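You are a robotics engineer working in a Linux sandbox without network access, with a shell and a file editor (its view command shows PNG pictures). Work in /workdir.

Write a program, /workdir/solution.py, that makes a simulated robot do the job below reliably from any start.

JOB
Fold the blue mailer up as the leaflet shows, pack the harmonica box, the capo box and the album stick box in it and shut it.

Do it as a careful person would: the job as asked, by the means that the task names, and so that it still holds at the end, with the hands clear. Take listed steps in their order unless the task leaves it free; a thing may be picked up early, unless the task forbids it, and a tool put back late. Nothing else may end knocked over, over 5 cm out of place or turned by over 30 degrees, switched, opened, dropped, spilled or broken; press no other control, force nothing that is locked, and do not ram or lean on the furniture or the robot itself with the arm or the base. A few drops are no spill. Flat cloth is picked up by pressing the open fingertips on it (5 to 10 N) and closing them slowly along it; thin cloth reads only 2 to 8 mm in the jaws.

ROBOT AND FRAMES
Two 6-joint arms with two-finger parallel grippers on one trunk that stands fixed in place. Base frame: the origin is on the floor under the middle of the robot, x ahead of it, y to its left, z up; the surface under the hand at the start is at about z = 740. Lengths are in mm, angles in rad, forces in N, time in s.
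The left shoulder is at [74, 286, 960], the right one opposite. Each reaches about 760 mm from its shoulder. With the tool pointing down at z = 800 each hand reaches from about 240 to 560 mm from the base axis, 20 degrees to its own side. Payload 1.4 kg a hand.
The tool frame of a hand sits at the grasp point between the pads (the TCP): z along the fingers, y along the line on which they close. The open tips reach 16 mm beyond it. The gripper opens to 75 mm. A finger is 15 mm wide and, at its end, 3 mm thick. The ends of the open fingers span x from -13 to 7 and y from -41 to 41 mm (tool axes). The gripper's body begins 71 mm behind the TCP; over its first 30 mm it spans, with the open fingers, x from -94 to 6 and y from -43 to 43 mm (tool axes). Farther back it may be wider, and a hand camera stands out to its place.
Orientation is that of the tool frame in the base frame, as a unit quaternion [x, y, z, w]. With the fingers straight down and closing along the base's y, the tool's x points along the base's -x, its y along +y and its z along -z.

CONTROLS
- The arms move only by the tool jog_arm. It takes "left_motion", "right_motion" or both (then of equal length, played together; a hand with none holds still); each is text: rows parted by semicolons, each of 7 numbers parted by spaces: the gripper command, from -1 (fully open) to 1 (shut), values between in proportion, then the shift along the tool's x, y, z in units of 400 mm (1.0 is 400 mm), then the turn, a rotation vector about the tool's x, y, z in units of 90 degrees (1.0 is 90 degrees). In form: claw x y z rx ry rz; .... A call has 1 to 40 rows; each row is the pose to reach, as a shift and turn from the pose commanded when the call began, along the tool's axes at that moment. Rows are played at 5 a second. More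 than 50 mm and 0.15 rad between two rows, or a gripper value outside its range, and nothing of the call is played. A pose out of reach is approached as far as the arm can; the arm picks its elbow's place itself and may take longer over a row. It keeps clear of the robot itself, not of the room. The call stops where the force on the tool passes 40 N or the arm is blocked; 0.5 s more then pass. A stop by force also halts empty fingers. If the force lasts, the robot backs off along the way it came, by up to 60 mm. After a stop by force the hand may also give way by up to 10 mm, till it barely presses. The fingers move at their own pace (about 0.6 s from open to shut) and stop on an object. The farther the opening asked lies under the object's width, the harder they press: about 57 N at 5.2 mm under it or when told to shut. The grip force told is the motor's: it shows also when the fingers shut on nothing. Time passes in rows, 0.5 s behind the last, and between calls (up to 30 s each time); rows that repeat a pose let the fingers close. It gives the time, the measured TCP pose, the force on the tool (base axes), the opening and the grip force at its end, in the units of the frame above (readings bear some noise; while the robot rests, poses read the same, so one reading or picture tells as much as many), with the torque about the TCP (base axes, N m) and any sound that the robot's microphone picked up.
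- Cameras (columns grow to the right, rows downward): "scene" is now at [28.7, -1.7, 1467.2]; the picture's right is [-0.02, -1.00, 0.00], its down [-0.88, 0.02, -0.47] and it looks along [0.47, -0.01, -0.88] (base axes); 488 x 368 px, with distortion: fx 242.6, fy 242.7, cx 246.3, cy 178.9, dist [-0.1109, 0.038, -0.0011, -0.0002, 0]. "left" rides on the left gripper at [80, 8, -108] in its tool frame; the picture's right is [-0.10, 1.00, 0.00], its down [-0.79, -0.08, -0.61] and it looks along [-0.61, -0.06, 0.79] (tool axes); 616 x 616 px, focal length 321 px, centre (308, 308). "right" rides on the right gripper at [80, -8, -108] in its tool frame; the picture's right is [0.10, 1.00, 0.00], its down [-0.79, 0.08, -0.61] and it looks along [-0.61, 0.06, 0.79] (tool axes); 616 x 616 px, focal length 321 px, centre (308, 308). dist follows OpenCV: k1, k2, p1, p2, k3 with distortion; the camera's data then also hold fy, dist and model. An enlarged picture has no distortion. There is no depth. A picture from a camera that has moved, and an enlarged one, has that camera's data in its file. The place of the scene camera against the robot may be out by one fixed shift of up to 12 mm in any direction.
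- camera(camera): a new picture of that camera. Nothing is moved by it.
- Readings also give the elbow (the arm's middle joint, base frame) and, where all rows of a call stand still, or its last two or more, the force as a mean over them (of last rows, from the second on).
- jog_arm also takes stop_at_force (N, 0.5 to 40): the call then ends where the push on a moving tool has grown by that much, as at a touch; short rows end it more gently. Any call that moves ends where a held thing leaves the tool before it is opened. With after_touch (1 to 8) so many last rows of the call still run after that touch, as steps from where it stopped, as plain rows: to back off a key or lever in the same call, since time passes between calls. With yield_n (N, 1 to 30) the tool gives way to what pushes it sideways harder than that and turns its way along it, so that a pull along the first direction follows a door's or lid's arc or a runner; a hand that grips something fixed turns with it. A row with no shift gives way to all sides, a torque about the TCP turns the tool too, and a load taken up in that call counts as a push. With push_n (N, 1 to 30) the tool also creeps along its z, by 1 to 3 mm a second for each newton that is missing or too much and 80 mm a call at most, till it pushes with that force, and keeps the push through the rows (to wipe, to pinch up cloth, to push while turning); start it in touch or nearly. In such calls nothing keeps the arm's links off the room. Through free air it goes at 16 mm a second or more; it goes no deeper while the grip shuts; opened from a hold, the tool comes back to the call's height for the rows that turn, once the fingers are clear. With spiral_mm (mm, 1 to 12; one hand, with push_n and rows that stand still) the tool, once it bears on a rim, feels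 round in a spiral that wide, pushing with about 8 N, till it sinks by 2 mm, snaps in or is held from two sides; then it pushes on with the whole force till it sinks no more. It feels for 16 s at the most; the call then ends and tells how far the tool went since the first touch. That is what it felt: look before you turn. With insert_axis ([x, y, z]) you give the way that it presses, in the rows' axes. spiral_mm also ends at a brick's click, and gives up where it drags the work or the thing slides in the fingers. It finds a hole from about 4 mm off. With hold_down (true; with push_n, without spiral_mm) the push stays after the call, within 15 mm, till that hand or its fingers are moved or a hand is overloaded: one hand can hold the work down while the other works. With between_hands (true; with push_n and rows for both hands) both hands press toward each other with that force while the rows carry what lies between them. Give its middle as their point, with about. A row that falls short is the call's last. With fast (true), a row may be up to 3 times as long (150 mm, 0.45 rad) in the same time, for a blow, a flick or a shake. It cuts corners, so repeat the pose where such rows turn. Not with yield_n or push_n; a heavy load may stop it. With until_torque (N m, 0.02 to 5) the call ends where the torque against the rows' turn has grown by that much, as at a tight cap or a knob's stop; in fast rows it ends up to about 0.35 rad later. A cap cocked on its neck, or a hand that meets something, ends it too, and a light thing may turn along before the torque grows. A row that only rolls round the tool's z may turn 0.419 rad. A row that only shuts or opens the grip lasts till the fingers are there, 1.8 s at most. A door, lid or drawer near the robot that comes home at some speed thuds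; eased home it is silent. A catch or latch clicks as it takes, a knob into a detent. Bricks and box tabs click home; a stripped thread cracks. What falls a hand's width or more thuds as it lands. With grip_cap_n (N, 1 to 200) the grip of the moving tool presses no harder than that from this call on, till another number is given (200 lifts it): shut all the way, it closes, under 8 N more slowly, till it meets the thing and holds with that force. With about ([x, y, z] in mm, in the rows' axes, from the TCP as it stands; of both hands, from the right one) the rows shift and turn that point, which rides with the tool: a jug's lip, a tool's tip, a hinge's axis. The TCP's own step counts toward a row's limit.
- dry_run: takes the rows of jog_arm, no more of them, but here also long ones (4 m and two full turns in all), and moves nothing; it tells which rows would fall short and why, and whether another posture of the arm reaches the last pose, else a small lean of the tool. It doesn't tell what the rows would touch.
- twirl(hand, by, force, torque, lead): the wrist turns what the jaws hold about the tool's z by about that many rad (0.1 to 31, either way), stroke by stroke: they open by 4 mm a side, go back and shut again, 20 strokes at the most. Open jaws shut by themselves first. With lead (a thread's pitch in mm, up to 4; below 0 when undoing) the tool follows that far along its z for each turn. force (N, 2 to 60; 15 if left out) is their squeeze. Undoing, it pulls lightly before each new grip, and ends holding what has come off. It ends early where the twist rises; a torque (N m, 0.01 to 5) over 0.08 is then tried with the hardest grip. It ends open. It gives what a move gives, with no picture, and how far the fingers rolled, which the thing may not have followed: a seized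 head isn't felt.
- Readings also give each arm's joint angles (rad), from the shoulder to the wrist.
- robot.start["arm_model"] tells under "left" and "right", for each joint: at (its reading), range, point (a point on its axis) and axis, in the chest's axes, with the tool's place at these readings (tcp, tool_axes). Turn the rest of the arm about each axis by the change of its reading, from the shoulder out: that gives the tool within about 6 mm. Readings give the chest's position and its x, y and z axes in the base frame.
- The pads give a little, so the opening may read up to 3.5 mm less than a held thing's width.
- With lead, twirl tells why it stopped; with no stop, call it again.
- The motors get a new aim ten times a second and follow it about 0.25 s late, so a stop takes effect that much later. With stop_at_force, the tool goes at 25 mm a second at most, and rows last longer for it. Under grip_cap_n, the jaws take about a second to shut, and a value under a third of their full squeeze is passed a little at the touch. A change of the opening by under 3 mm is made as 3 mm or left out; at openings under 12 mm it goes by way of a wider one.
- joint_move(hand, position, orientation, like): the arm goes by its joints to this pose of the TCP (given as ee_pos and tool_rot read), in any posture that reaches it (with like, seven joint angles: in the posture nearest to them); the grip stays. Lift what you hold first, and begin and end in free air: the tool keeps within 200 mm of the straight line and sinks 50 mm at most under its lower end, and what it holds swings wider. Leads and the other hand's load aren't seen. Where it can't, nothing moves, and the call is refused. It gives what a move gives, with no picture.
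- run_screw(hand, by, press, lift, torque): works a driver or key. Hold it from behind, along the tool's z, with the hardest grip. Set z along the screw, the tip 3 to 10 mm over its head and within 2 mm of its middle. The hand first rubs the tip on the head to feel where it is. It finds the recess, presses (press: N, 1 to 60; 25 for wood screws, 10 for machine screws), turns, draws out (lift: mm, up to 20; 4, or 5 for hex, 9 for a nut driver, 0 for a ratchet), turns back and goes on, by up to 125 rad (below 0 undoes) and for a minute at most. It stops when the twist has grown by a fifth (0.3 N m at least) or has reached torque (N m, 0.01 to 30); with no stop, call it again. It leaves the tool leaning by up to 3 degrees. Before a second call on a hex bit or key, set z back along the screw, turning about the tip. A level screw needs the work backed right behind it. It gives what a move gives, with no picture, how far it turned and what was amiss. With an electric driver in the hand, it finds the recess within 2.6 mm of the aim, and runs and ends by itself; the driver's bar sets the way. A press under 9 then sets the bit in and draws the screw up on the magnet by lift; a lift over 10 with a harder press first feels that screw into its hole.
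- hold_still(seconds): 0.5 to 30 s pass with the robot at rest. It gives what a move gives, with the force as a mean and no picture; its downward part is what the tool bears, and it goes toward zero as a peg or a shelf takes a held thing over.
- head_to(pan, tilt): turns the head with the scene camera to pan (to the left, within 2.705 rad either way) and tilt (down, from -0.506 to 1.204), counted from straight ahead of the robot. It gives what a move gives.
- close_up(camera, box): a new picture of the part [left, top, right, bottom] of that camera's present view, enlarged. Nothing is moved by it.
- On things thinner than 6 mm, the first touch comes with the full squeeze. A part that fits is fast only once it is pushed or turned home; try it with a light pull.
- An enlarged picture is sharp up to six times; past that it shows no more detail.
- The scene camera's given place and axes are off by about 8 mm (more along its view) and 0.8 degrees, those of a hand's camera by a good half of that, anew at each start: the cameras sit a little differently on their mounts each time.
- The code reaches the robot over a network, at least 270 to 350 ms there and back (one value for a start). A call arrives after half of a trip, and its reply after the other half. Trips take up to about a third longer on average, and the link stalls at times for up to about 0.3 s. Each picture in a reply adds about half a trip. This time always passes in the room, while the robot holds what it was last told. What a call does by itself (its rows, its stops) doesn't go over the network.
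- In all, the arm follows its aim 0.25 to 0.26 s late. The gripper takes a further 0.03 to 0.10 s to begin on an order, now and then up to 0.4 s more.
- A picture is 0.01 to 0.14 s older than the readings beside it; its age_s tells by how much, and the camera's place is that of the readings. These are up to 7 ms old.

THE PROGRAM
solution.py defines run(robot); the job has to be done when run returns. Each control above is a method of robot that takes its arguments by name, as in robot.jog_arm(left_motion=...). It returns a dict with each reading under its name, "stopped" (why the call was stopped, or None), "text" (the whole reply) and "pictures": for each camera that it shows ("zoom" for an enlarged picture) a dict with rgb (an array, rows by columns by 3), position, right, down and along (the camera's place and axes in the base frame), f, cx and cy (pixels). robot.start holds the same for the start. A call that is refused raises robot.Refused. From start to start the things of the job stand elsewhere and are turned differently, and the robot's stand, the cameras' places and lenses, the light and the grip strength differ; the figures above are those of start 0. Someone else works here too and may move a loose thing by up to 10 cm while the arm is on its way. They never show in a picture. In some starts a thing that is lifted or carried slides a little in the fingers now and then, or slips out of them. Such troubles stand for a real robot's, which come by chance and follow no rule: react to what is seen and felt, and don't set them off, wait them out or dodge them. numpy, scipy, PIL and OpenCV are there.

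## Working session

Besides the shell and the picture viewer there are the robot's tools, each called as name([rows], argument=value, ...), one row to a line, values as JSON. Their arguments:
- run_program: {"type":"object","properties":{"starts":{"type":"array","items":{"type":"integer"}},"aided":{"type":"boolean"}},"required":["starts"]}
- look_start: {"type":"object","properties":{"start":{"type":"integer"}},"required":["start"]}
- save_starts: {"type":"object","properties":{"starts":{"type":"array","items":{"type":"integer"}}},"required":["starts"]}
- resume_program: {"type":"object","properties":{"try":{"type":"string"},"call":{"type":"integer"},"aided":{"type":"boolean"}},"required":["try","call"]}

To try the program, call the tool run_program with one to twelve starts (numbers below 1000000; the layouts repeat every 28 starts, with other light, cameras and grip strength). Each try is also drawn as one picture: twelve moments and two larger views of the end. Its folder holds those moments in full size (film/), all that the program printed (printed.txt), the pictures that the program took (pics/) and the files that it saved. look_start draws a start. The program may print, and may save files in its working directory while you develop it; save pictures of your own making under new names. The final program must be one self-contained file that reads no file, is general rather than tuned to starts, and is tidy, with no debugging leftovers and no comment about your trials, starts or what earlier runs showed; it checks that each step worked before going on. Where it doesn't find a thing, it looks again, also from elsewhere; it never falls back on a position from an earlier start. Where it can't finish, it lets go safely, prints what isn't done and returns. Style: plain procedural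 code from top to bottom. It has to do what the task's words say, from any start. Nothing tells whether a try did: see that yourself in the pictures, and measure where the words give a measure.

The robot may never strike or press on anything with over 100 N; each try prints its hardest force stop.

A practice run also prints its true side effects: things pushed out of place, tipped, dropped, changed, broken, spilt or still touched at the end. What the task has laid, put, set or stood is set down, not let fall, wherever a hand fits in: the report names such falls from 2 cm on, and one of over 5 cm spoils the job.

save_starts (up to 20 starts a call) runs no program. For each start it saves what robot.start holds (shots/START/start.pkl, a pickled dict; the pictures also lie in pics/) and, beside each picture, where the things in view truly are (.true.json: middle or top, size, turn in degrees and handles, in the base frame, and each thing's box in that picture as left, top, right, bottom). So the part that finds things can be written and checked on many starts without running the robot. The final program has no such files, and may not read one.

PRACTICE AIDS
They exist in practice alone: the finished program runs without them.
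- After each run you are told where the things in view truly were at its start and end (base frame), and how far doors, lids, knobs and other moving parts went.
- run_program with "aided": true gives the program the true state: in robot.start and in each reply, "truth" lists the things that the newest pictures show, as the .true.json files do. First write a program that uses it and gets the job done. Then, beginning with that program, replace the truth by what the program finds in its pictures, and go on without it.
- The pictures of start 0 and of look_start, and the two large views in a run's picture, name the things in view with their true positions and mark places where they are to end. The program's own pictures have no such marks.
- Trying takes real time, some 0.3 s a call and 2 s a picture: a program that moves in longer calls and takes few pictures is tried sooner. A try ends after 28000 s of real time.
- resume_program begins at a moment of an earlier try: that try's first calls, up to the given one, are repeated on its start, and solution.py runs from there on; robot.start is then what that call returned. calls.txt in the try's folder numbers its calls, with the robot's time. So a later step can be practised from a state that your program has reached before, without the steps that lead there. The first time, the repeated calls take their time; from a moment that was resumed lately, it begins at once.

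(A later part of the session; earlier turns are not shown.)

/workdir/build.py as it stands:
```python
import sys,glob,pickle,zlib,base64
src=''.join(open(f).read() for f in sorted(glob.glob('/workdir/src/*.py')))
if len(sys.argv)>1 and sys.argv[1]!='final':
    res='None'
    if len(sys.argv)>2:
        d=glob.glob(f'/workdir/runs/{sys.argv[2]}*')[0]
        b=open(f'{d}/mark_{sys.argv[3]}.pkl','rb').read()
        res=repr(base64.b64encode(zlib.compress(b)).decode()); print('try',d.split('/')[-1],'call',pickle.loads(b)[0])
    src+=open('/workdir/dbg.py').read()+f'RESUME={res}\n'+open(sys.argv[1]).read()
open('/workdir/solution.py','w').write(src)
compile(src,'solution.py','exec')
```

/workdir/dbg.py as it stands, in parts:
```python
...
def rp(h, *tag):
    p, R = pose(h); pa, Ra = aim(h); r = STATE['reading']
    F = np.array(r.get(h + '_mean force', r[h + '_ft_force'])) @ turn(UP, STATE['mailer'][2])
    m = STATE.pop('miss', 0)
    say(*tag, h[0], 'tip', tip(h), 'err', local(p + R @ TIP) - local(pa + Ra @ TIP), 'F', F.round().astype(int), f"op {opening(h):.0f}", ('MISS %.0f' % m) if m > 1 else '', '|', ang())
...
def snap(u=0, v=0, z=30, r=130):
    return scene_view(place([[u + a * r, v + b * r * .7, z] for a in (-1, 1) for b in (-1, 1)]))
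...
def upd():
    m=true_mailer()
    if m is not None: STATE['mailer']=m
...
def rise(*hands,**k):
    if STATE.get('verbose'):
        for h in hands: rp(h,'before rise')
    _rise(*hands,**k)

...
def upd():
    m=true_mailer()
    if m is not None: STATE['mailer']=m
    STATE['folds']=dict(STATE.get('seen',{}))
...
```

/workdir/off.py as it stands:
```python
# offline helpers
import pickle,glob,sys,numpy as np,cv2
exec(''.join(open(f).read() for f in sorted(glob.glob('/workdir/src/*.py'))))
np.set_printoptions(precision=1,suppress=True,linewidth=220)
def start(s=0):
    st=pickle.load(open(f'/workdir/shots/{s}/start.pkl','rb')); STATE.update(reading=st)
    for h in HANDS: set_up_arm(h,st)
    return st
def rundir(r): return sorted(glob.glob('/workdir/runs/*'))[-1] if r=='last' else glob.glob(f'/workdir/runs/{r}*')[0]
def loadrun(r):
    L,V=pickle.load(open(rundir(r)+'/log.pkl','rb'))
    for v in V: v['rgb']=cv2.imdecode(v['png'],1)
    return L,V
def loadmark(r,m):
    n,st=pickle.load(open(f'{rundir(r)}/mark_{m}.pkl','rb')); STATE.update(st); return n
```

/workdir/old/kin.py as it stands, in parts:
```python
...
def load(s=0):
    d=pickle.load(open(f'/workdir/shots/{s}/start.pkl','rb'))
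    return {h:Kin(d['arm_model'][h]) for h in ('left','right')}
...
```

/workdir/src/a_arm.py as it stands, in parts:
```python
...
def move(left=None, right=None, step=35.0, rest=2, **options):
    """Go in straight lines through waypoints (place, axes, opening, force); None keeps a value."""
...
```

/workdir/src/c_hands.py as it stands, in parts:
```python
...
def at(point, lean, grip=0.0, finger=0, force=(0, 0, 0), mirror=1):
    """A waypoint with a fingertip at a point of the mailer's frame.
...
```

```bash
cd /workdir && cat src/b_see.py && cat chk.py mock.py t.py
```

```text
# ---------------------------------------------------------------- cameras

# Free edges of the flat blank's right half, as runs of (u, v) with the card on their left.
BLANK_EDGES = [
    [(11, -131.8), (100.5, -131.8)],
    [(100.5, -130), (130, -127.7), (154.4, -114), (154.4, -66)],
    [(156, -60.2), (176.6, -60.2)],
    [(176.6, -56.3), (253.3, -53), (253.3, -43)],
    [(253.3, -18), (253.3, 18)],
    [(253.3, 43), (253.3, 53), (176.6, 56.4)],
    [(176.6, 60.3), (156, 60.3)],
    [(154.4, 66), (154.4, 114.3), (130, 128.1), (115, 129.4)],
    [(125.8, 145.2), (135.9, 154.2), (145.6, 166.6), (155, 181.6), (155, 215.7), (92.3, 238.4)],
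    [(87.2, 247), (87.2, 288)],
    [(64, 310.9), (0, 310.9)],
]
CAMERA_AT = {"left": np.array([80.0, 8.0, -108.0]), "right": np.array([80.0, -8.0, -108.0])}


def view_of(picture):
    """A camera as a dict with its place, its axes as columns, and its lens."""
    view = {key: picture[key] for key in ("rgb", "f", "cx", "cy", "fy", "dist") if key in picture}
    columns = np.column_stack([picture["right"], picture["down"], picture["along"]])
    view.update(at=np.array(picture["position"], float), axes=Rotation.from_matrix(columns).as_matrix())
    return view


def project(view, points):
    x, y, depth = ((np.atleast_2d(points) - view["at"]) @ view["axes"]).T
    depth = np.maximum(depth, 1e-3)
    x, y = x / depth, y / depth
    if "dist" in view:
        k1, k2, p1, p2, k3 = view["dist"]
        r2 = x * x + y * y
        scale = 1 + k1 * r2 + k2 * r2 ** 2 + k3 * r2 ** 3
        x, y = (x * scale + 2 * p1 * x * y + p2 * (r2 + 2 * x * x),
                y * scale + p1 * (r2 + 2 * y * y) + 2 * p2 * x * y)
    return np.column_stack([view["cx"] + view["f"] * x, view["cy"] + view.get("fy", view["f"]) * y])


def nudged(view, change):
    return dict(view, at=view["at"] + change[:3], axes=spin(change[3:]) @ view["axes"])


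def scene_view(points=None):
    """A picture of the scene camera, enlarged round these points if any are given."""
    if points is None:
        picture = call("camera", camera="scene")["pictures"]["scene"]
    else:
        pixels = project(STATE["scene"], points)
        low, high = pixels.min(0) - 4, pixels.max(0) + 4
        size = STATE["scene_size"]
        half = np.clip(((high - low) / size).max(), 1 / 6, 1) * size / 2
        middle = np.clip((low + high) / 2, half, size - half)
        box = np.round(np.r_[middle - half, middle + half]).astype(int)
        picture = call("close_up", camera="scene", box=box.tolist())["pictures"]["zoom"]
    return dict(view_of(picture), at=STATE["scene"]["at"], axes=STATE["scene"]["axes"])


def hand_camera(hand, q, errors=None):
    """Place and axes of a hand's camera at these joint angles."""
    errors = STATE[hand]["errors"] if errors is None else errors
    p, tool = true_chain(hand, q, errors)[:2]
    at, looks = STATE[hand]["camera"]
    return p + tool @ (at + errors[12:15]), tool @ spin(errors[15:18]) @ looks


def hand_view(hand):
    view = view_of(call("camera", camera=hand)["pictures"][hand])
    view["at"], view["axes"] = hand_camera(hand, joints(hand))
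    view["hand"], view["joints"], view["opening"] = hand, joints(hand), opening(hand)
    return view


def blueness(rgb):
    soft = cv2.GaussianBlur(rgb.astype(np.float32), (0, 0), 0.8)
    return (soft[..., 2] - soft[..., 0]) / (soft[..., 2] + soft[..., 0] + 12), soft[..., 0]


def from_above(view, image, height, corner, size, grain):
    """An image laid out on a level plane: rows along x and columns along y from `corner`."""
    x, y = np.meshgrid(corner[0] + grain * np.arange(size[0]), corner[1] + grain * np.arange(size[1]), indexing="ij")
    pixels = project(view, np.column_stack([x.ravel(), y.ravel(), np.full(x.size, height)])) - 0.5
    pixels = pixels.reshape(*size, 2).astype(np.float32)
    return cv2.remap(image, pixels[..., 0], pixels[..., 1], cv2.INTER_LINEAR)


def place(points):
    """From the mailer's frame to the room."""
    x, y, yaw = STATE["mailer"]
    return np.asarray(points, float) @ turn(UP, yaw).T + [x, y, TABLE]


def heading(directions):
    """Directions from the mailer's frame to the room."""
    return np.asarray(directions, float) @ turn(UP, STATE["mailer"][2]).T


def blank_outline():
    points, outward = [], []
    for run in BLANK_EDGES:
        for a, b in zip(np.array(run[:-1], float), np.array(run[1:], float)):
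            along = unit(b - a)
            for distance in np.arange(2.5, np.linalg.norm(b - a) - 2.4, 4):
                u, v = a + distance * along
                points += [(u, v, CARD), (-u, v, CARD)]
                outward += [(along[1], -along[0], 0), (-along[1], -along[0], 0)]
    return np.array(points), np.array(outward)


def find_blank(view):
    """Set the mailer's pose to where the blank's shape best covers the blue; gives the share covered."""
    grain, corner, size = 4.0, np.array([-100.0, -800.0]), (300, 400)
    blue = from_above(view, (blueness(view["rgb"])[0] > 0).astype(np.float32), TABLE + CARD, corner, size, grain)
    half = np.array([point for run in BLANK_EDGES for point in run], float)
    shape = np.vstack([half, half[::-1] * [-1, 1]])
    best = (-1, None)
    for yaw in np.arange(-180, 180, 3.0):
        stamp = np.zeros((171, 171), np.float32)
        corners = (shape @ turn(UP, yaw)[:2, :2].T / grain + 85)[:, ::-1]
        cv2.fillPoly(stamp, [np.round(corners * 16).astype(np.int32)], 1.0, shift=4)
        cover = cv2.filter2D(blue, -1, stamp / stamp.sum(), borderType=cv2.BORDER_CONSTANT)
        cell = np.unravel_index(cover.argmax(), size)
        if cover[cell] > best[0]:
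            best = (cover[cell], np.r_[corner + grain * np.array(cell), yaw])
    STATE["mailer"] = best[1]
    return best[0]


def blue_edges(view, points, outward, maps, reach):
    """Near each outline point, the pixel where blue card gives way to the table."""
    pixels = project(view, points)
    along = project(view, points + 0.5 * np.cross(UP, outward)) - pixels
    normal = np.column_stack([along[:, 1], -along[:, 0]])
    normal /= np.linalg.norm(normal, axis=1)[:, None] + 1e-9
    normal *= np.sign(((project(view, points + 0.5 * outward) - pixels) * normal).sum(1))[:, None]
    steps = np.arange(-reach - 4, reach + 4.01, 0.5)
    grid = pixels[:, None] + steps[None, :, None] * normal[:, None] - 0.5
    blue, red = (map_coordinates(m, [grid[..., 1], grid[..., 0]], order=1, cval=np.nan) for m in maps)
    border = (blue[:, :-16] > 0) & (blue[:, 16:] < -0.2) & (red[:, 16:] > np.maximum(1.5 * red[:, :-16], 40))
    slope = np.nan_to_num(blue[:, 7:-9] - blue[:, 9:-7])
    score = slope * border * (1 - 0.3 * np.abs(steps[8:-8]) / max(reach, 30))
    each, peak = np.arange(len(points)), np.clip(score.argmax(1), 1, score.shape[1] - 2)
    before, top, after = (slope[each, peak + i] for i in (-1, 0, 1))
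    offset = steps[8:-8][peak] + 0.5 * np.clip(0.5 * (after - before) / np.maximum(2 * top - before - after, 1e-6), -1, 1)
    return pixels + offset[:, None] * normal, normal, score[each, peak] > 0.02


def camera_on_blank(view, reaches):
    """The camera's pose from the flat blank's outline, with the fit's weight matrix; None if it fails."""
    points, outward = blank_outline()
    points, outward, maps = place(points), heading(outward), blueness(view["rgb"])
    for reach in reaches:
        found, normal, good = blue_edges(view, points, outward, maps, reach)
        if good.sum() < 50:
            return None

        def gaps(change):
            return ((project(nudged(view, change), points[good]) - found[good]) * normal[good]).sum(1)

        change = np.zeros(6)
        for k in range(6):
            gap = gaps(change)
            slopes = np.column_stack([(gaps(change + d) - gap) / d.sum() for d in np.diag([0.1] * 3 + [1e-4] * 3)])
            weight = 1 / (1 + (gap / max(0.7, reach / (3 + 2 * k))) ** 2)
            firmness = slopes.T @ (slopes * weight[:, None])
            change -= np.linalg.solve(firmness + reach * np.diag([0.01] * 3 + [10] * 3), slopes.T @ (weight * gap))
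        gap = gaps(change)
        view = nudged(view, change)
    if (np.abs(gap) < 1.2).sum() < max(60, 0.75 * len(gap)):
        return None
    return dict(view, firmness=firmness)


def fit_arm(hand, sights):
    """Joint offsets, mounting error and camera error that explain the camera poses seen."""
    spread = np.r_[[0.02, 0.025, 0.025, 0.06, 0.04, 0.03], [15, 12, 6], [0.008, 0.008, 0.015], [6] * 3, [0.007] * 3]
    usual = np.r_[np.zeros(10), -0.012, np.zeros(7)]
    floor = np.diag([0.4] * 3 + [0.002] * 3) ** 2
    whiten = [np.linalg.inv(np.linalg.cholesky(2 * np.linalg.inv(s["firmness"]) + floor)) for s in sights]

    def misfit(scaled):
        errors, rows = usual + scaled * spread, [scaled]
        for sight, weight in zip(sights, whiten):
            at, looks = hand_camera(hand, sight["joints"], errors)
            rows.append(weight @ np.r_[at - sight["at"], spin_of(looks @ sight["axes"].T)])
        return np.concatenate(rows)

    fit = least_squares(misfit, (STATE[hand]["errors"] - usual) / spread, loss="soft_l1", f_scale=2.0, max_nfev=30)
    STATE[hand]["errors"] = usual + fit.x * spread
    return np.abs(fit.fun[18:]).reshape(-1, 6).max(1)


def calibrate_arm(hand):
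    """Look at the flat blank from several sides and fit the arm's errors to the pictures."""
    side = 1 if hand == "right" else -1
    foot = STATE[hand]["point"][0]
    sights = []
    # tip place in the mailer's frame, lean outward and inward from the shoulder, roll
    for u, v, z, out, inward, roll in (
            (60, 40, 190, 0, 0, 0), (150, 40, 110, 10, 30, -60), (20, -10, 100, 35, 10, 0), (-30, 60, 120, 15, -25, 60),
            (60, 150, 110, 5, 0, -75), (130, 10, 90, -15, 35, 10), (40, 40, 130, 30, 20, 70), (80, 60, 90, 10, -20, -20),
            (100, 0, 160, 10, 0, 30), (0, 100, 160, 25, 10, -30), (120, 100, 150, 20, 0, 0)):
        p = place([side * u, v, z])
        p[0] = max(p[0], 290)
        ahead = unit((p - foot) * [1, 1, 0])
        across = np.cross(UP, ahead)
        for extra in (0, 10, 20, 30, 40):
            tool = (turn(across, -out - extra) @ turn(ahead, side * inward) @ axes(-UP, across) @ turn(UP, side * roll))
            q, miss = solve(hand, p, tool, margin=0.15)
            if miss < 1:
                break
        if miss > 1 or not travel(**{hand: (q, 0.0)}, rest=4):
            continue
        note_lag(hand)
        sight = camera_on_blank(hand_view(hand), (45, 45, 25, 12, 6, 3, 3) if len(sights) < 3 else (25, 12, 6, 3, 3))
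        if sight is not None:
            sights.append(sight)
            misfits = fit_arm(hand, sights)
        if len(sights) >= 8:
            break
    return len(sights) >= 5 and np.median(misfits) < 2.5 and (misfits > 5).sum() <= 1


def calibrate_scene():
    """Find the blank and set the scene camera's pose by its outline."""
    STATE["scene"] = view_of(call("camera", camera="scene")["pictures"]["scene"])
    STATE["scene_size"] = np.array(STATE["scene"]["rgb"].shape[1::-1], float)
    if find_blank(STATE["scene"]) < 0.6:
        return False
    outline = place(blank_outline()[0])
    view = camera_on_blank(scene_view(outline + 0.08 * (outline - outline.mean(0))), (14, 8, 4, 3, 3))
    if view is None:
        return False
    STATE["scene"].update(at=view["at"], axes=view["axes"])
    return True


def begin(robot):
    STATE.clear()
    STATE.update(robot=robot, reading=robot.start)
    for hand in HANDS:
        set_up_arm(hand, robot.start)
        view = view_of(robot.start["pictures"][hand])
        p, tool = pose(hand)
        STATE[hand]["camera"] = (CAMERA_AT[hand], tool.T @ view["axes"])
        swing(hand, park_angles(hand))


def survey():
    """Find the blank and calibrate the cameras and arms on it."""
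    for _ in range(3):
        if not calibrate_scene():
            continue
        for hand in HANDS[::-1]:
            good = calibrate_arm(hand)
            move(**{hand: (aim(hand)[0] + 60 * UP,)}, rest=0)
            travel(**{hand: (park_angles(hand), 0.0)})
            if not good:
                break
        else:
            return
    raise Trouble("the flat mailer was not found")
# offline geometry checker
from off import *
from scipy.spatial import cKDTree
def _poly_pts(poly,st):
    poly=np.array(poly,np.float32); lo,hi=poly.min(0),poly.max(0); out=[]
    for a,b in zip(poly,np.roll(poly,-1,0)):
        n=max(1,int(np.linalg.norm(b-a)/st)); out+=[a+(b-a)*i/n for i in range(n)]
    for x in np.arange(lo[0]+st/2,hi[0],st):
        for y in np.arange(lo[1]+st/2,hi[1],st):
            if cv2.pointPolygonTest(poly,(float(x),float(y)),True)>st/3: out.append((x,y))
    return np.array(out)
def _box(lo,hi,st=9):
    g=[np.linspace(a,b,max(2,int((b-a)/st)+2)) for a,b in zip(lo,hi)]
    P=np.array(np.meshgrid(*g)).reshape(3,-1).T
    return P[((P==lo)|(P==hi)).any(1)]
FP=_poly_pts([(7,16),(-5,16),(-50,-37),(-75,-52),(-75,-62),(7,-62)],5)
FT=np.interp(-FP[:,1],[-16,14,62],[2.2,8,26])
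BODY=_box((-98,-50,-95),(7,50,-62))
CAM=np.vstack([_box((-20,-7,-135),(85,7,-122)),_box((74,-15,-142),(108,15,-108))])
def gripper(hand,g):
    f=[np.column_stack([FP[:,0],s*(g/2+t*FT),FP[:,1]]) for s in (1,-1) for t in (0,1)]
    cam=CAM+[0,8 if hand=='left' else -8,0]*(CAM[:,:1]>70)
    P=np.vstack(f+[BODY,cam]); n=len(FP)
    tag=np.array(['fing']*4*n+['body']*len(BODY)+['cam']*len(CAM),dtype='U6'); tag[:4*n][np.tile(FP[:,1]>-2,4)]='tip'
    return P,tag
def arm_cloud(hand,q,g,true=True):
    p,R,J,A=(true_chain if true else chain)(hand,q)
    P,tag=gripper(hand,g); P=p+P@R.T; r=np.zeros(len(P))
    S=[]
    def cap(a,b,rad,name):
        for s in np.linspace(0,1,max(2,int(np.linalg.norm(b-a)/12))): S.append((*(a+(b-a)*s),rad,name))
    w=p+R@[-44.1,0,-166.3]
    cap(p+R@[-44.1,0,-110],w,31,'mot')
    cap(w,w-A[4]*58,33,'j5')
    d=unit(J[3]-w)
    cap(w-A[4]*58,J[3]-A[4]*30,30,'j5')
    cap(J[3]-A[3]*14,J[3]+A[3]*14,33,'j4')
    # forearm: 245 along, 60 across
    e=J[3]-J[2]; a=np.arctan2(60,245); ax=spin(A[3]*a)@unit(e); ax2=spin(-A[3]*a)@unit(e)
    up=J[3]-245*(ax if ax[2]<ax2[2] else ax2)
    cap(up,J[3],30,'fore'); cap(J[2],up,45,'elb'); cap(J[1],J[2],33,'upper')
    P=np.vstack([P,[s[:3] for s in S]]); r=np.r_[r,[s[3] for s in S]]; tag=np.r_[tag,[s[4] for s in S]]
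    return P,r,tag
def arm_arm(a,b):
    from scipy.spatial.distance import cdist
    d=cdist(a[0][::1],b[0][::1])-a[1][:,None]-b[1][None]; i,j=np.unravel_index(d.argmin(),d.shape)
    return d[i,j],a[2][i],b[2][j]
def arm_plate(a,x=165,z=866):
    d=np.hypot(np.maximum(a[0][:,0]-x,0),np.maximum(np.abs(a[0][:,2]-z+10)-10,0))-a[1]; d[a[2]=='upper']=999
    return d.min(),a[2][d.argmin()]
def panel_dist(P,name,folds):
    o=folded(name,[[0,0,0],[1,0,0],[0,1,0],[0,0,1]],folds); L=(P-o[0])@(o[1:]-o[0]).T
    poly=np.array(PANELS[name][3],float); a,b=poly,np.roll(poly,-1,0); e=b-a
    w=L[:,None,:2]-a; t=np.clip((w*e).sum(2)/(e*e).sum(1),0,1); d=np.linalg.norm(w-t[...,None]*e,axis=2).min(1)
    ins=(e[:,0]*w[...,1]-e[:,1]*w[...,0]>=0).all(1)
    return np.hypot(np.where(ins,0,d),L[:,2])-1.4
def loc(p):
    x,y,yaw=STATE['mailer']; return (np.asarray(p,float)-[x,y,TABLE])@turn(UP,yaw)
def arm_card(c,folds,touch=()):
    P=loc(c[0]); best=(999,'','')
    for n in PANELS:
        d=panel_dist(P,n,folds)-c[1]
        flat=abs(folded(n,np.c_[np.array(PANELS[n][3]),np.zeros(len(PANELS[n][3]))],folds)[:,2]).max()<2
        if n in touch or flat: d[(c[2]=='tip')|(c[2]=='fing')]=999
        if d.min()<best[0]: best=(d.min(),str(c[2][d.argmin()]),n)
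    d=P[:,2]-c[1]; d[c[2]=='tip']=999; d[(c[2]=='fing')]+=3
    if d.min()<best[0]: best=(d.min(),str(c[2][d.argmin()]),'table')
    return best
def setm(x,y,psi): STATE['mailer']=np.array([x,y,psi-90.])
def T(u,v,z,zd,yd,g=0,f=0,F=(0,0,0)):
    R=axes(heading(zd),heading(yd)); return (place([u,v,z])-R@(TIP+[0,f*(g/2+1),0]),R,g,heading(F))
def jmargin(h,q):
    r=STATE[h]['range']; m=np.minimum(q-r[:,0],r[:,1]-q); m[2]=min(m[2],q[2]-0.25); return m.min(),int(m.argmin())+1
def check(h,way,other=None,q=None):
    # way: list of (waypoint, folds, touch)
    out=dict(miss=0,jm=(9,0),card=(999,),plate=(999,),arm=(999,))
    for k,(w,folds,touch) in enumerate(way):
        q,m=solve(h,w[0],w[1],q); c=arm_cloud(h,q,w[2])
        out['miss']=max(out['miss'],m); out['jm']=min(out['jm'],jmargin(h,q)+(k,))
        out['card']=min(out['card'],arm_card(c,folds,touch)+(k,)); out['plate']=min(out['plate'],arm_plate(c)+(k,))
        if other is not None: out['arm']=min(out['arm'],arm_arm(c,other)+(k,))
    return out
def fmt(o):
    f=lambda t:' '.join('%.2g'%x if isinstance(x,float) and abs(x)<3 else '%.0f'%x if isinstance(x,float) else str(x) for x in t)
    return f"miss {o['miss']:.0f} | jm {f(o['jm'])} | card {f(o['card'])} | plate {f(o['plate'])}"+(f" | arm {f(o['arm'])}" if o['arm'][0]<999 else '')
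def tool(az,tilt,roll):
    z=np.array([cos(az)*sin(tilt),sin(az)*sin(tilt),-cos(tilt)]); y=np.array([-sin(az),cos(az),0])
    return z,turn(z,roll)@y
def W(p,o,g=0,f=0): return T(*p,*tool(*o),g,f)
def score(o): return min(o['card'][0],o['plate'][0]-10,o['arm'][0]-10,o['jm'][0]*150-o['miss']*3)
def cloud(h,w): return arm_cloud(h,solve(h,w[0],w[1])[0],w[2])
NAMES={'front wall':'front','back wall':'back','lid':'lid','tuck flap':'flap','lid flap':'flap'}
for _s in ('left','right'):
    NAMES.update({f'{_s} front ear':f'{_s} front ear',f'{_s} back ear':f'{_s} back ear',f'{_s} outer wall':f'{_s} outer',f'{_s} wall top':f'{_s} top',f'{_s} inner wall':f'{_s} inner',f'{_s} lid wing':f'{_s} wing'})
def replay(run,mark_run,mark,calls,hands=HANDS,near=6,folds={}):
    L,V=loadrun(run); loadmark(mark_run,mark); t0,m0=STATE["true0"]; folds=dict(folds)
    for n,name,a,tr,m in L:
        T={t['name']:t for t in tr or []}
        for k,t in T.items():
            if 'now' in t and k[12:] in NAMES: folds[NAMES[k[12:]]]=t['now']
        if 'blue mailer' in T:
            b=T['blue mailer']; mm=np.array([*b['centre'][:2],b['yaw']]); d=turn(UP,m0[2]-t0[2])[:2,:2]@(mm[:2]-t0[:2]); STATE['mailer']=np.r_[m0[:2]+d,m0[2]+mm[2]-t0[2]]
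        if n in calls:
            print(n,{k:v for k,v in folds.items() if abs(v)>2})
            C={h:arm_cloud(h,a[h][0],a[h][3]) for h in HANDS}
            for h in hands:
                c=C[h]; P=loc(c[0]); p,R=true_chain(h,a[h][0])[:2]
                print('  ',h,'tips',[loc(p+R@(TIP+[0,f*(a[h][3]/2+1),0])) for f in (1,-1)],'z',(R[:,2]@turn(UP,STATE['mailer'][2])).round(2)*100,'lag',((a[h][1]-a[h][0])*1000).round())
                for nme in PANELS:
                    d=panel_dist(P,nme,folds)-c[1]
                    if d.min()<near: i=d.argmin(); print('      ',nme,'%.1f'%d[i],c[2][i],P[i],'tool',(c[0][i]-p)@R)
            print('   arms',arm_arm(C['left'],C['right']))
from chk import *
import chk, off, inspect
G=off.__dict__
REC=[]; OPT=dict(card=True,ignore=())
def _where():
    for f in inspect.stack(0)[2:]:
        if f.function not in ('move','travel','go_to','rise','park','play','bear_down','<dictcomp>','_where','send'): return f"{f.function}:{f.lineno}"
def _play(paths,rest=2,**o):
    n=len(next(iter(paths.values()))); w=_where(); rec=dict(w=w,miss=STATE.pop('miss',0),jm=(9,0),card=(999,),plate=(999,),arm=(999,))
    for k in sorted(set(list(range(0,n,2))+[n-1])):
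        for h,p in paths.items(): STATE[h].update(goal=p[k][0],sent=p[k][0],grip=p[k][1],force=p[k][2])
        if OPT.get('fast'):
            for h in paths: rec['jm']=min(rec['jm'],jmargin(h,STATE[h]['goal']))
            continue
        c={h:arm_cloud(h,STATE[h]['goal'],STATE[h]['grip']) for h in HANDS}
        for h in paths:
            rec['jm']=min(rec['jm'],jmargin(h,STATE[h]['goal'])); rec['plate']=min(rec['plate'],arm_plate(c[h]))
            if OPT['card']: rec['card']=min(rec['card'],arm_card(c[h],STATE['folds'],OPT['ignore']))
        rec['arm']=min(rec['arm'],arm_arm(c['left'],c['right']))
        if any(np.linalg.norm(STATE[h]['force'])>5 for h in HANDS):
            c={h:arm_cloud(h,STATE[h]['goal']+strain(h,STATE[h]['goal'],STATE[h]['force']),STATE[h]['grip']) for h in HANDS}
            d=arm_arm(c['left'],c['right']); rec['arm']=min(rec['arm'],(d[0],d[1]+'*',d[2]))
            for h in paths: d=arm_plate(c[h]); rec['plate']=min(rec['plate'],(d[0],d[1]+'*'))
    REC.append(rec); return True
G['play']=_play; G['settle']=lambda *a,**k:None; G['joints']=lambda h:STATE[h]['goal']; G['opening']=lambda h:75
def reset(x,y,psi,folds={}):
    setm(x,y,psi); STATE['folds']=dict(folds); REC.clear(); STATE.pop('miss',0)
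    for h in HANDS: STATE[h].update(goal=park_angles(h),sent=park_angles(h),grip=0.,force=np.zeros(3))
def total():
    o=dict(miss=max(r['miss'] for r in REC),**{k:min(r[k] for r in REC) for k in ('jm','card','plate','arm')}); return o
def show(all=False):
    for r in REC:
        if all or r['miss']>2 or r['card'][0]<3 or r['plate'][0]<20 or r['arm'][0]<20: print('  ',r['w'],fmt(r))
_j=off.joints
G['joints']=lambda h:np.array(STATE['reading'][h+'_joint angles'])[JOINTS]
start(0)
G['joints']=lambda h:STATE[h]['goal']
play=_play
def jump(h,w,**folds):
    STATE['folds'].update({k.replace('_',' '):v for k,v in folds.items()})
    q,m=solve(h,*w[:2],STATE[h]['goal']); STATE['miss']=m; _play({h:[(q,w[2],w[3])]})
def say(*a): pass
rp=snap=upd=mark=ftip=ang=lambda *a,**k:0
call=G['call']=lambda *a,**k:{}
now=lambda n:90
G['lack']=lambda h:np.zeros(3)
from mock import *
import mock
exec(open('e.py').read())
reset(418,170,7,{'back':84,'front':84,'left wing':27,'left inner':17,'right inner':22})
jump('left',at((-55,-5,CARD),(180,0,28))); jump('right',at((220,-80,95),(0,10,40))); REC.clear()
OPT['ignore']=('right front ear','right back ear','right inner')
def mark(n): STATE['folds'].update({'right front ear':83,'right back ear':83})
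experiment(); show(); print(fmt(total()))
```

```bash
cd /workdir && ls runs | tail -5; cat $(ls -d runs/* | tail -1)/out.txt | tail -40; ls $(ls -d runs/* | tail -1) $(ls -d runs/* | tail -1)/pics
```

```text
032_start0
033_start0
034_start0
035_start0
036_start0
[212]     r tip [84 26 22] lack [-3 -7 -4] ff [-1.1  1.6 -0.1] op 0 bw=78 rbe=117
[213]     r tip [75 26 15] lack [-2 -3 -1] ff [-1.1  1.5 -0.3] op 0 bw=75 rbe=127
[214]     r tip [72 30 13] lack [-3 -3 -1] ff [-1.2  1.6 -0.4] op 0 bw=74 rbe=137
[215]     r tip [67 30 15] lack [ 2 -3 -3] ff [-1.7  1.5 -0.6] op 0 bw=74 rbe=141
[217] out r tip [191.9   1.6  71.3] err [1.9 1.6 1.3] F [ 0  2 -1] op 0  | bw=74 fw=84 rbe=84 riw=22
[222] behind ear r tip [143.9 -84.6  26.4] err [ 1.3 -1.4 -0.7] F [-1  1 -1] op 0  | bw=74 fw=84 rbe=84 riw=22
[223]     r tip [144 -66  28] lack [2 1 1] ff [-0.   0.4  0. ] op 0 fw=88 rfe=9
[224]     r tip [144 -53  29] lack [ 1 -2  1] ff [0.1 1.3 0.5] op 0 fw=93 rfe=17
[225]     r tip [139 -47  30] lack [2 4 0] ff [-0.2  1.5  1. ] op 0 fw=95 rfe=25
[226]     r tip [138 -47  23] lack [-2 15  8] ff [-0.3  1.5  1. ] op 0 fw=95 rfe=26
[227]     r tip [121 -14  44] lack [  6 -10 -12] ff [-1.3  2.5  0.9] op 0 fw=91 rfe=68
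[228]     r tip [116  -9  33] lack [-1 -9 -3] ff [-1.   1.2  0.1] op 0 fw=88 rfe=74
[229]     r tip [105 -17  21] lack [-2  1  5] ff [-0.9 -0.4 -0.5] op 0 fw=86 rfe=87
[230]     r tip [ 91 -18  19] lack [0 3 2] ff [-0.8 -1.1  0.1] op 0 fw=84 rfe=107
[231]     r tip [ 82 -21  16] lack [-1  3  2] ff [-0.5 -1.5  0.3] op 0 fw=82 rfe=120
[232]     r tip [ 74 -25  13] lack [-1  2  1] ff [-0.4 -1.6  0.3] op 0 fw=82 rfe=133
[233]     r tip [ 69 -33  10] lack [-1  6  2] ff [-0.3 -1.6  0.2] op 0 fw=81 rfe=146
[234]     r tip [ 70 -33   9] lack [-1  5  3] ff [-0.6 -1.  -0. ] op 0 fw=81 rfe=145
[236] out r tip [192.6   4.4  73.9] err [2.6 4.4 3.9] F [ 0  0 -1] op 0  | bw=74 fw=80 rbe=84 rfe=86 riw=22
[242] MARK ears
[249] up r tip [ 47.5  -7.9 144.2] err [-2.4  0.1  1.7] F [ 2 -2  1] op 40  | bw=74 fw=80 rfe=89 riw=37 row=90 rwt=8
[251] outside r tip [199.2 -14.3  78. ] err [ 0.5 -6.3 -7.4] F [0 0 0] op 55  | bw=74 fw=80 rbe=84 rfe=86 riw=22 row=49
[251] MARK rup
[253]     r tip [81 -4 89] lack [ 3 -4 -9] ff [-1.5  0.  -1. ] op 58 bw=74 fw=80 rbe=99 rfe=106 riw=43 row=93 rwt=11
[254]     r tip [76 -3 79] lack [ 5 -5 -8] ff [-1.5  0.  -1.8] op 58 bw=74 fw=80 rbe=104 rfe=119 riw=56 row=94 rwt=14
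[255]     r tip [78 -4 60] lack [ 2 -4  0] ff [-1.3 -0.2 -2.4] op 58 bw=73 fw=80 rbe=99 rfe=105 riw=85 row=93 rwt=14
[256]     r tip [ 80 -11  45] lack [0 3 5] ff [-0.7 -0.9 -1.8] op 58 bw=73 fw=80 rbe=91 rfe=90 riw=104 row=90 rwt=13
[257]     r tip [ 80 -11  42] lack [0 3 0] ff [-0.4 -1.  -1.1] op 55 bw=73 fw=80 rbe=91 rfe=90 riw=111 row=90 rwt=11
[258] 46 r tip [83.9 -9.8 37.9] err [ 0.8 -1.8  1.3] F [ 2 -3  2] op 46  | bw=73 fw=80 rbe=90 rfe=90 riw=120 row=90 rwt=12
[259] 36 r tip [87.  -9.1 36.2] err [-0.2 -1.1  3. ] F [ 3 -3  2] op 37  | bw=74 fw=80 rbe=89 rfe=90 riw=117 row=90 rwt=24
[260] 27 r tip [89.5 -9.4 34.7] err [-1.8 -1.4  4. ] F [ 3 -3  2] op 31  | bw=74 fw=80 rbe=89 rfe=90 riw=116 row=90 rwt=34
[261] 19 r tip [93.5 -8.8 33.2] err [-1.6 -0.8  4.1] F [ 2 -3  2] op 23  | bw=75 fw=80 rbe=90 rfe=90 riw=117 row=90 rwt=42
[262] 13 r tip [96.6 -9.2 32.2] err [-1.4 -1.2  3.9] F [ 2 -2  2] op 17  | bw=76 fw=80 rbe=90 rfe=90 riw=119 row=90 rwt=49
[263] shut r tip [96.7 -8.1 33. ] err [-2.4 -0.1  5. ] F [-1  1  3] op 18  | bw=76 fw=80 rbe=90 rfe=90 riw=117 row=90 rwt=49
[265] hard r tip [101.4  -7.5  33.3] err [2.2 0.5 5.3] F [-2  1  1] op 9  | bw=78 fw=81 rbe=90 rfe=90 riw=124 row=90 rwt=54
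[265] MARK rsqueezed
[266] open r tip [96.3 -7.  33.9] err [-2.8  1.   5.9] F [-1  0  2] op 22  | bw=78 fw=81 rbe=90 rfe=90 riw=121 row=90 rwt=41
[267] open r tip [86.  -3.2 34.7] err [-5.5  4.9  4.7] F [ 2 -2  1] op 65  | bw=78 fw=81 rbe=89 rfe=89 riw=101 row=88 rwt=35
[269] away r tip [190.4  -8.8 112.2] err [ 1.4 -0.8  2.2] F [-2  2  0] op 60  | bw=77 fw=81 rfe=86 riw=58 row=41 rwt=22
[270] MARK side
runs/036_start0:
calls.txt
film
film.png
log.pkl
mark_ears.pkl
mark_rsqueezed.pkl
mark_rup.pkl
mark_side.pkl
out.txt
pics
printed.txt
solution.py

runs/036_start0/pics:
316_zoom.json
316_zoom.png
322_zoom.json
322_zoom.png
```

View /workdir/runs/036_start0/pics/316_zoom.png

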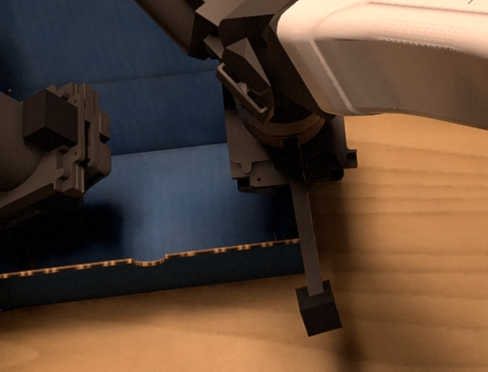

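```bash
cd /workdir && python3 -c "
import json
t=json.load(open('shots/0/pics/000_scene.true.json')) if __import__('os').path.exists('shots/0/pics/000_scene.true.json') else None
import glob; print(glob.glob('shots/0/*'))
"; python3 - <<'E'
import pickle
L,V=pickle.load(open('/workdir/runs/036_start0/log.pkl','rb'))
for n,name,a,tr,m in L:
    if n in (265,): 
        for t in tr: print(t)
E
cat runs/036_start0/printed.txt | tail -30
```

```text
['shots/0/start.pkl', 'shots/0/pics']
{'name': 'blue mailer', 'centre': [430.0, 170.0, 741.0], 'size': [206.0, 118.0, 3.0], 'yaw': -84.0, 'tilt': 0, 'foot_top_z': [740.0, 743.0]}
{'name': 'harmonica box', 'centre': [435.0, -346.0, 756.0], 'size': [108.0, 34.0, 17.0], 'yaw': 162.0, 'tilt': 0, 'foot_top_z': [748.0, 765.0]}
{'name': 'blue mailer inside', 'top': [434.0, 170.0, 743.0], 'size': [162.0, 91.0], 'yaw': -84.0}
{'name': 'capo box', 'centre': [457.0, -277.0, 756.0], 'size': [85.0, 45.0, 16.0], 'yaw': 162.0, 'tilt': 0, 'foot_top_z': [748.0, 764.0]}
{'name': 'album stick box', 'centre': [479.0, -209.0, 756.0], 'size': [70.0, 40.0, 16.0], 'yaw': 162.0, 'tilt': 0, 'foot_top_z': [748.0, 764.0]}
{'name': 'blue mailer right inner wall', 'centre': [440.0, 74.0, 782.0], 'handles': [[440.0, 75.0, 754.0]], 'moves': 'turns', 'axis': [-0.99, -0.11, 0.0], 'pivot': [440.0, 73.0, 818.0], 'now': 124.3, 'shut_open': [90.0, 0.0]}
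{'name': 'blue mailer right outer wall', 'centre': [441.0, 67.0, 778.0], 'moves': 'turns', 'axis': [-0.99, -0.11, 0.0], 'pivot': [441.0, 67.0, 741.0], 'now': 90.4, 'shut_open': [90.0, 0.0]}
{'name': 'blue mailer right front ear', 'centre': [402.0, 66.0, 780.0], 'handles': [[423.0, 69.0, 780.0]], 'moves': 'turns', 'axis': [-0.16, -0.02, 0.99], 'pivot': [376.0, 63.0, 778.0], 'now': 90.0, 'shut_open': [90.0, 0.0]}
{'name': 'blue mailer right wall top', 'centre': [441.0, 71.0, 817.0], 'moves': 'turns', 'axis': [-0.99, -0.11, 0.0], 'pivot': [441.0, 68.0, 814.0], 'now': 54.0, 'shut_open': [90.0, 0.0]}
{'name': 'blue mailer right back ear', 'centre': [481.0, 75.0, 781.0], 'handles': [[460.0, 73.0, 782.0]], 'moves': 'turns', 'axis': [-0.21, -0.02, -0.98], 'pivot': [507.0, 78.0, 778.0], 'now': 90.0, 'shut_open': [90.0, 0.0]}
{'name': 'blue mailer left outer wall', 'centre': [414.0, 309.0, 742.0], 'moves': 'turns', 'axis': [0.99, 0.11, 0.0], 'pivot': [418.0, 272.0, 741.0], 'now': 0.1, 'shut_open': [90.0, 0.0]}
{'name': 'blue mailer left front ear', 'centre': [351.0, 288.0, 776.0], 'handles': [[349.0, 309.0, 772.0]], 'moves': 'turns', 'axis': [0.16, 0.02, -0.99], 'pivot': [354.0, 262.0, 778.0], 'now': -0.7, 'shut_open': [90.0, 0.0]}
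{'name': 'blue mailer left back ear', 'centre': [482.0, 303.0, 776.0], 'handles': [[479.0, 323.0, 772.0]], 'moves': 'turns', 'axis': [0.21, 0.02, 0.98], 'pivot': [485.0, 277.0, 778.0], 'now': -0.7, 'shut_open': [90.0, 0.0]}
{'name': 'blue mailer front wall', 'centre': [365.0, 163.0, 777.0], 'moves': 'turns', 'axis': [-0.11, 0.99, 0.0], 'pivot': [371.0, 163.0, 741.0], 'now': 80.7, 'shut_open': [90.0, 0.0]}
{'name': 'blue mailer back wall', 'centre': [496.0, 177.0, 777.0], 'moves': 'turns', 'axis': [0.11, -0.99, 0.0], 'pivot': [488.0, 176.0, 741.0], 'now': 77.7, 'shut_open': [90.0, 0.0]}
{'name': 'blue mailer left wall top', 'centre': [410.0, 349.0, 742.0], 'moves': 'turns', 'axis': [0.99, 0.11, 0.0], 'pivot': [410.0, 345.0, 742.0], 'now': -1.1, 'shut_open': [90.0, 0.0]}
```

```bash
cd /workdir && cp e.py old/e_side036.py && cat > e.py <<'E'
def experiment():
    m=1; h='right'; upd()
    S=lambda u,z,T,p,g,F=(0,0,0),v=-8: at((u,v,z),(-90,-T,p),g,-1,F,m)
    move(**{h:S(106.5,28,0,25,13)},rest=4); rp(h,'loose')
    move(**{h:S(106.5,24,0,38,13,v=15)},step=5); rp(h,'pitched')
    for z,F in ((18,2),(14,4),(12,8),(11,14),(11,20),(11,26)):
        move(**{h:S(106.5,z,0,38,13,(0,0,-F),v=15)},step=5,rest=3); rp(h,z,F)
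    snap(60*m,0,50,150)
    move(**{h:(None,None,0.0)},rest=8,grip_cap_n=20); rp(h,'shut')
    move(**{h:S(106.5,18,0,38,20,v=15)},rest=4,grip_cap_n=200); rp(h,'open'); move(**{h:S(120,24,0,38,45,v=15)});  rp(h,'open'); rise(h,height=70); move(**{h:S(220,110,0,25,60)}); rp(h,'away')
    snap(30,0,50,190)
E
python3 build.py e.py 036 rsqueezed
```

```text
try 036_start0 call 265
```

resume_program(try="036_start0", call=265, aided=true)

```text
start 0: the program ran to its end; ended at 606 s after 17 calls; force stops 0; side effects: band mailer is still touched; band mailer left dust is still touched; picture: runs/037_start0/film.png
truly, at the start (base frame, mm): blue mailer middle [405.0, 129.0, 741.0], turned -77.0 degrees; harmonica box middle [435.0, -346.0, 756.0], turned 162.0 degrees; blue mailer inside top [409.0, 130.0, 743.0], turned -77.0 degrees; capo box middle [457.0, -277.0, 756.0], turned 162.0 degrees; album stick box middle [479.0, -209.0, 756.0], turned 162.0 degrees; blue mailer front wall middle [312.0, 107.0, 741.0], turned to 0.0 degrees (shut 90.0, open 0.0); blue mailer right front ear middle [342.0, -15.0, 741.0], turned to -0.0 degrees (shut 90.0, open 0.0); order board middle [457.0, -277.0, 744.0], turned 162.0 degrees; blue mailer right inner wall middle [455.0, -84.0, 741.0], turned to 0.0 degrees (shut 90.0, open 0.0); blue mailer right wall top middle [446.0, -46.0, 741.0], turned to 0.0 degrees (shut 90.0, open 0.0); blue mailer left front ear middle [284.0, 231.0, 741.0], turned to -0.0 degrees (shut 90.0, open 0.0); blue mailer right outer wall middle [437.0, -7.0, 741.0], turned to -0.0 degrees (shut 90.0, open 0.0); blue mailer left outer wall middle [373.0, 265.0, 741.0], turned to -0.0 degrees (shut 90.0, open 0.0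); blue mailer back wall middle [498.0, 151.0, 741.0], turned to -0.0 degrees (shut 90.0, open 0.0); blue mailer right back ear middle [525.0, 28.0, 741.0], turned to 0.0 degrees (shut 90.0, open 0.0); blue mailer left wall top middle [364.0, 304.0, 741.0], turned to 0.0 degrees (shut 90.0, open 0.0)
truly, at the end (base frame, mm): blue mailer middle [432.0, 170.0, 741.0], turned -83.0 degrees; harmonica box middle [435.0, -346.0, 756.0], turned 162.0 degrees; blue mailer inside top [436.0, 171.0, 743.0], turned -83.0 degrees; capo box middle [457.0, -277.0, 756.0], turned 162.0 degrees; album stick box middle [479.0, -209.0, 756.0], turned 162.0 degrees; blue mailer left outer wall middle [414.0, 309.0, 742.0], turned to 0.4 degrees (shut 90.0, open 0.0); blue mailer right wall top middle [451.0, 24.0, 803.0], turned to 34.2 degrees (shut 90.0, open 0.0); blue mailer left front ear middle [352.0, 287.0, 776.0], turned to -0.7 degrees (shut 90.0, open 0.0); blue mailer right inner wall middle [447.0, 57.0, 818.0], turned to 73.9 degrees (shut 90.0, open 0.0); blue mailer front wall middle [369.0, 162.0, 777.0], turned to 82.0 degrees (shut 90.0, open 0.0); blue mailer left back ear middle [482.0, 304.0, 776.0], turned to -0.7 degrees (shut 90.0, open 0.0); blue mailer back wall middle [498.0, 179.0, 777.0], turned to 77.5 degrees (shut 90.0, open 0.0); blue mailer left wall top middle [409.0, 349.0, 742.0], turned to -1.1 degrees (shut 90.0, open 0.0); blue mailer right outer wall middle [448.0, 46.0, 771.0], turned to 52.8 degrees (shut 90.0, open 0.0); blue mailer right lid wing middle [536.0, 64.0, 868.0], turned to -1.2 degrees (shut 90.0, open 0.0); blue mailer right front ear middle [408.0, 64.0, 780.0], turned to 85.8 degrees (shut 90.0, open 0.0)
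truly, parts that move: blue mailer front wall turns from 90 (shut) to 0 (open) degrees: 0 at the start, 0 to 95.1 on the way, 82 at the end; blue mailer right front ear turns from 90 (shut) to 0 (open) degrees: -0 at the start, -0.7 to 145.7 on the way, 85.8 at the end; blue mailer right inner wall turns from 90 (shut) to 0 (open) degrees: 0 at the start, 0 to 124.3 on the way, 73.9 at the end; blue mailer right wall top turns from 90 (shut) to 0 (open) degrees: 0 at the start, 0 to 61.8 on the way, 34.2 at the end; blue mailer left front ear turns from 90 (shut) to 0 (open) degrees: -0 at the start, -0.7 to -0 on the way, -0.7 at the end; blue mailer right outer wall turns from 90 (shut) to 0 (open) degrees: -0 at the start, -0 to 94.1 on the way, 52.8 at the end; blue mailer left outer wall turns from 90 (shut) to 0 (open) degrees: -0 at the start, -0 to 0.4 on the way, 0.4 at the end; blue mailer back wall turns from 90 (shut) to 0 (open) degrees: -0 at the start, -0 to 81.8 on the way, 77.5 at the end
```

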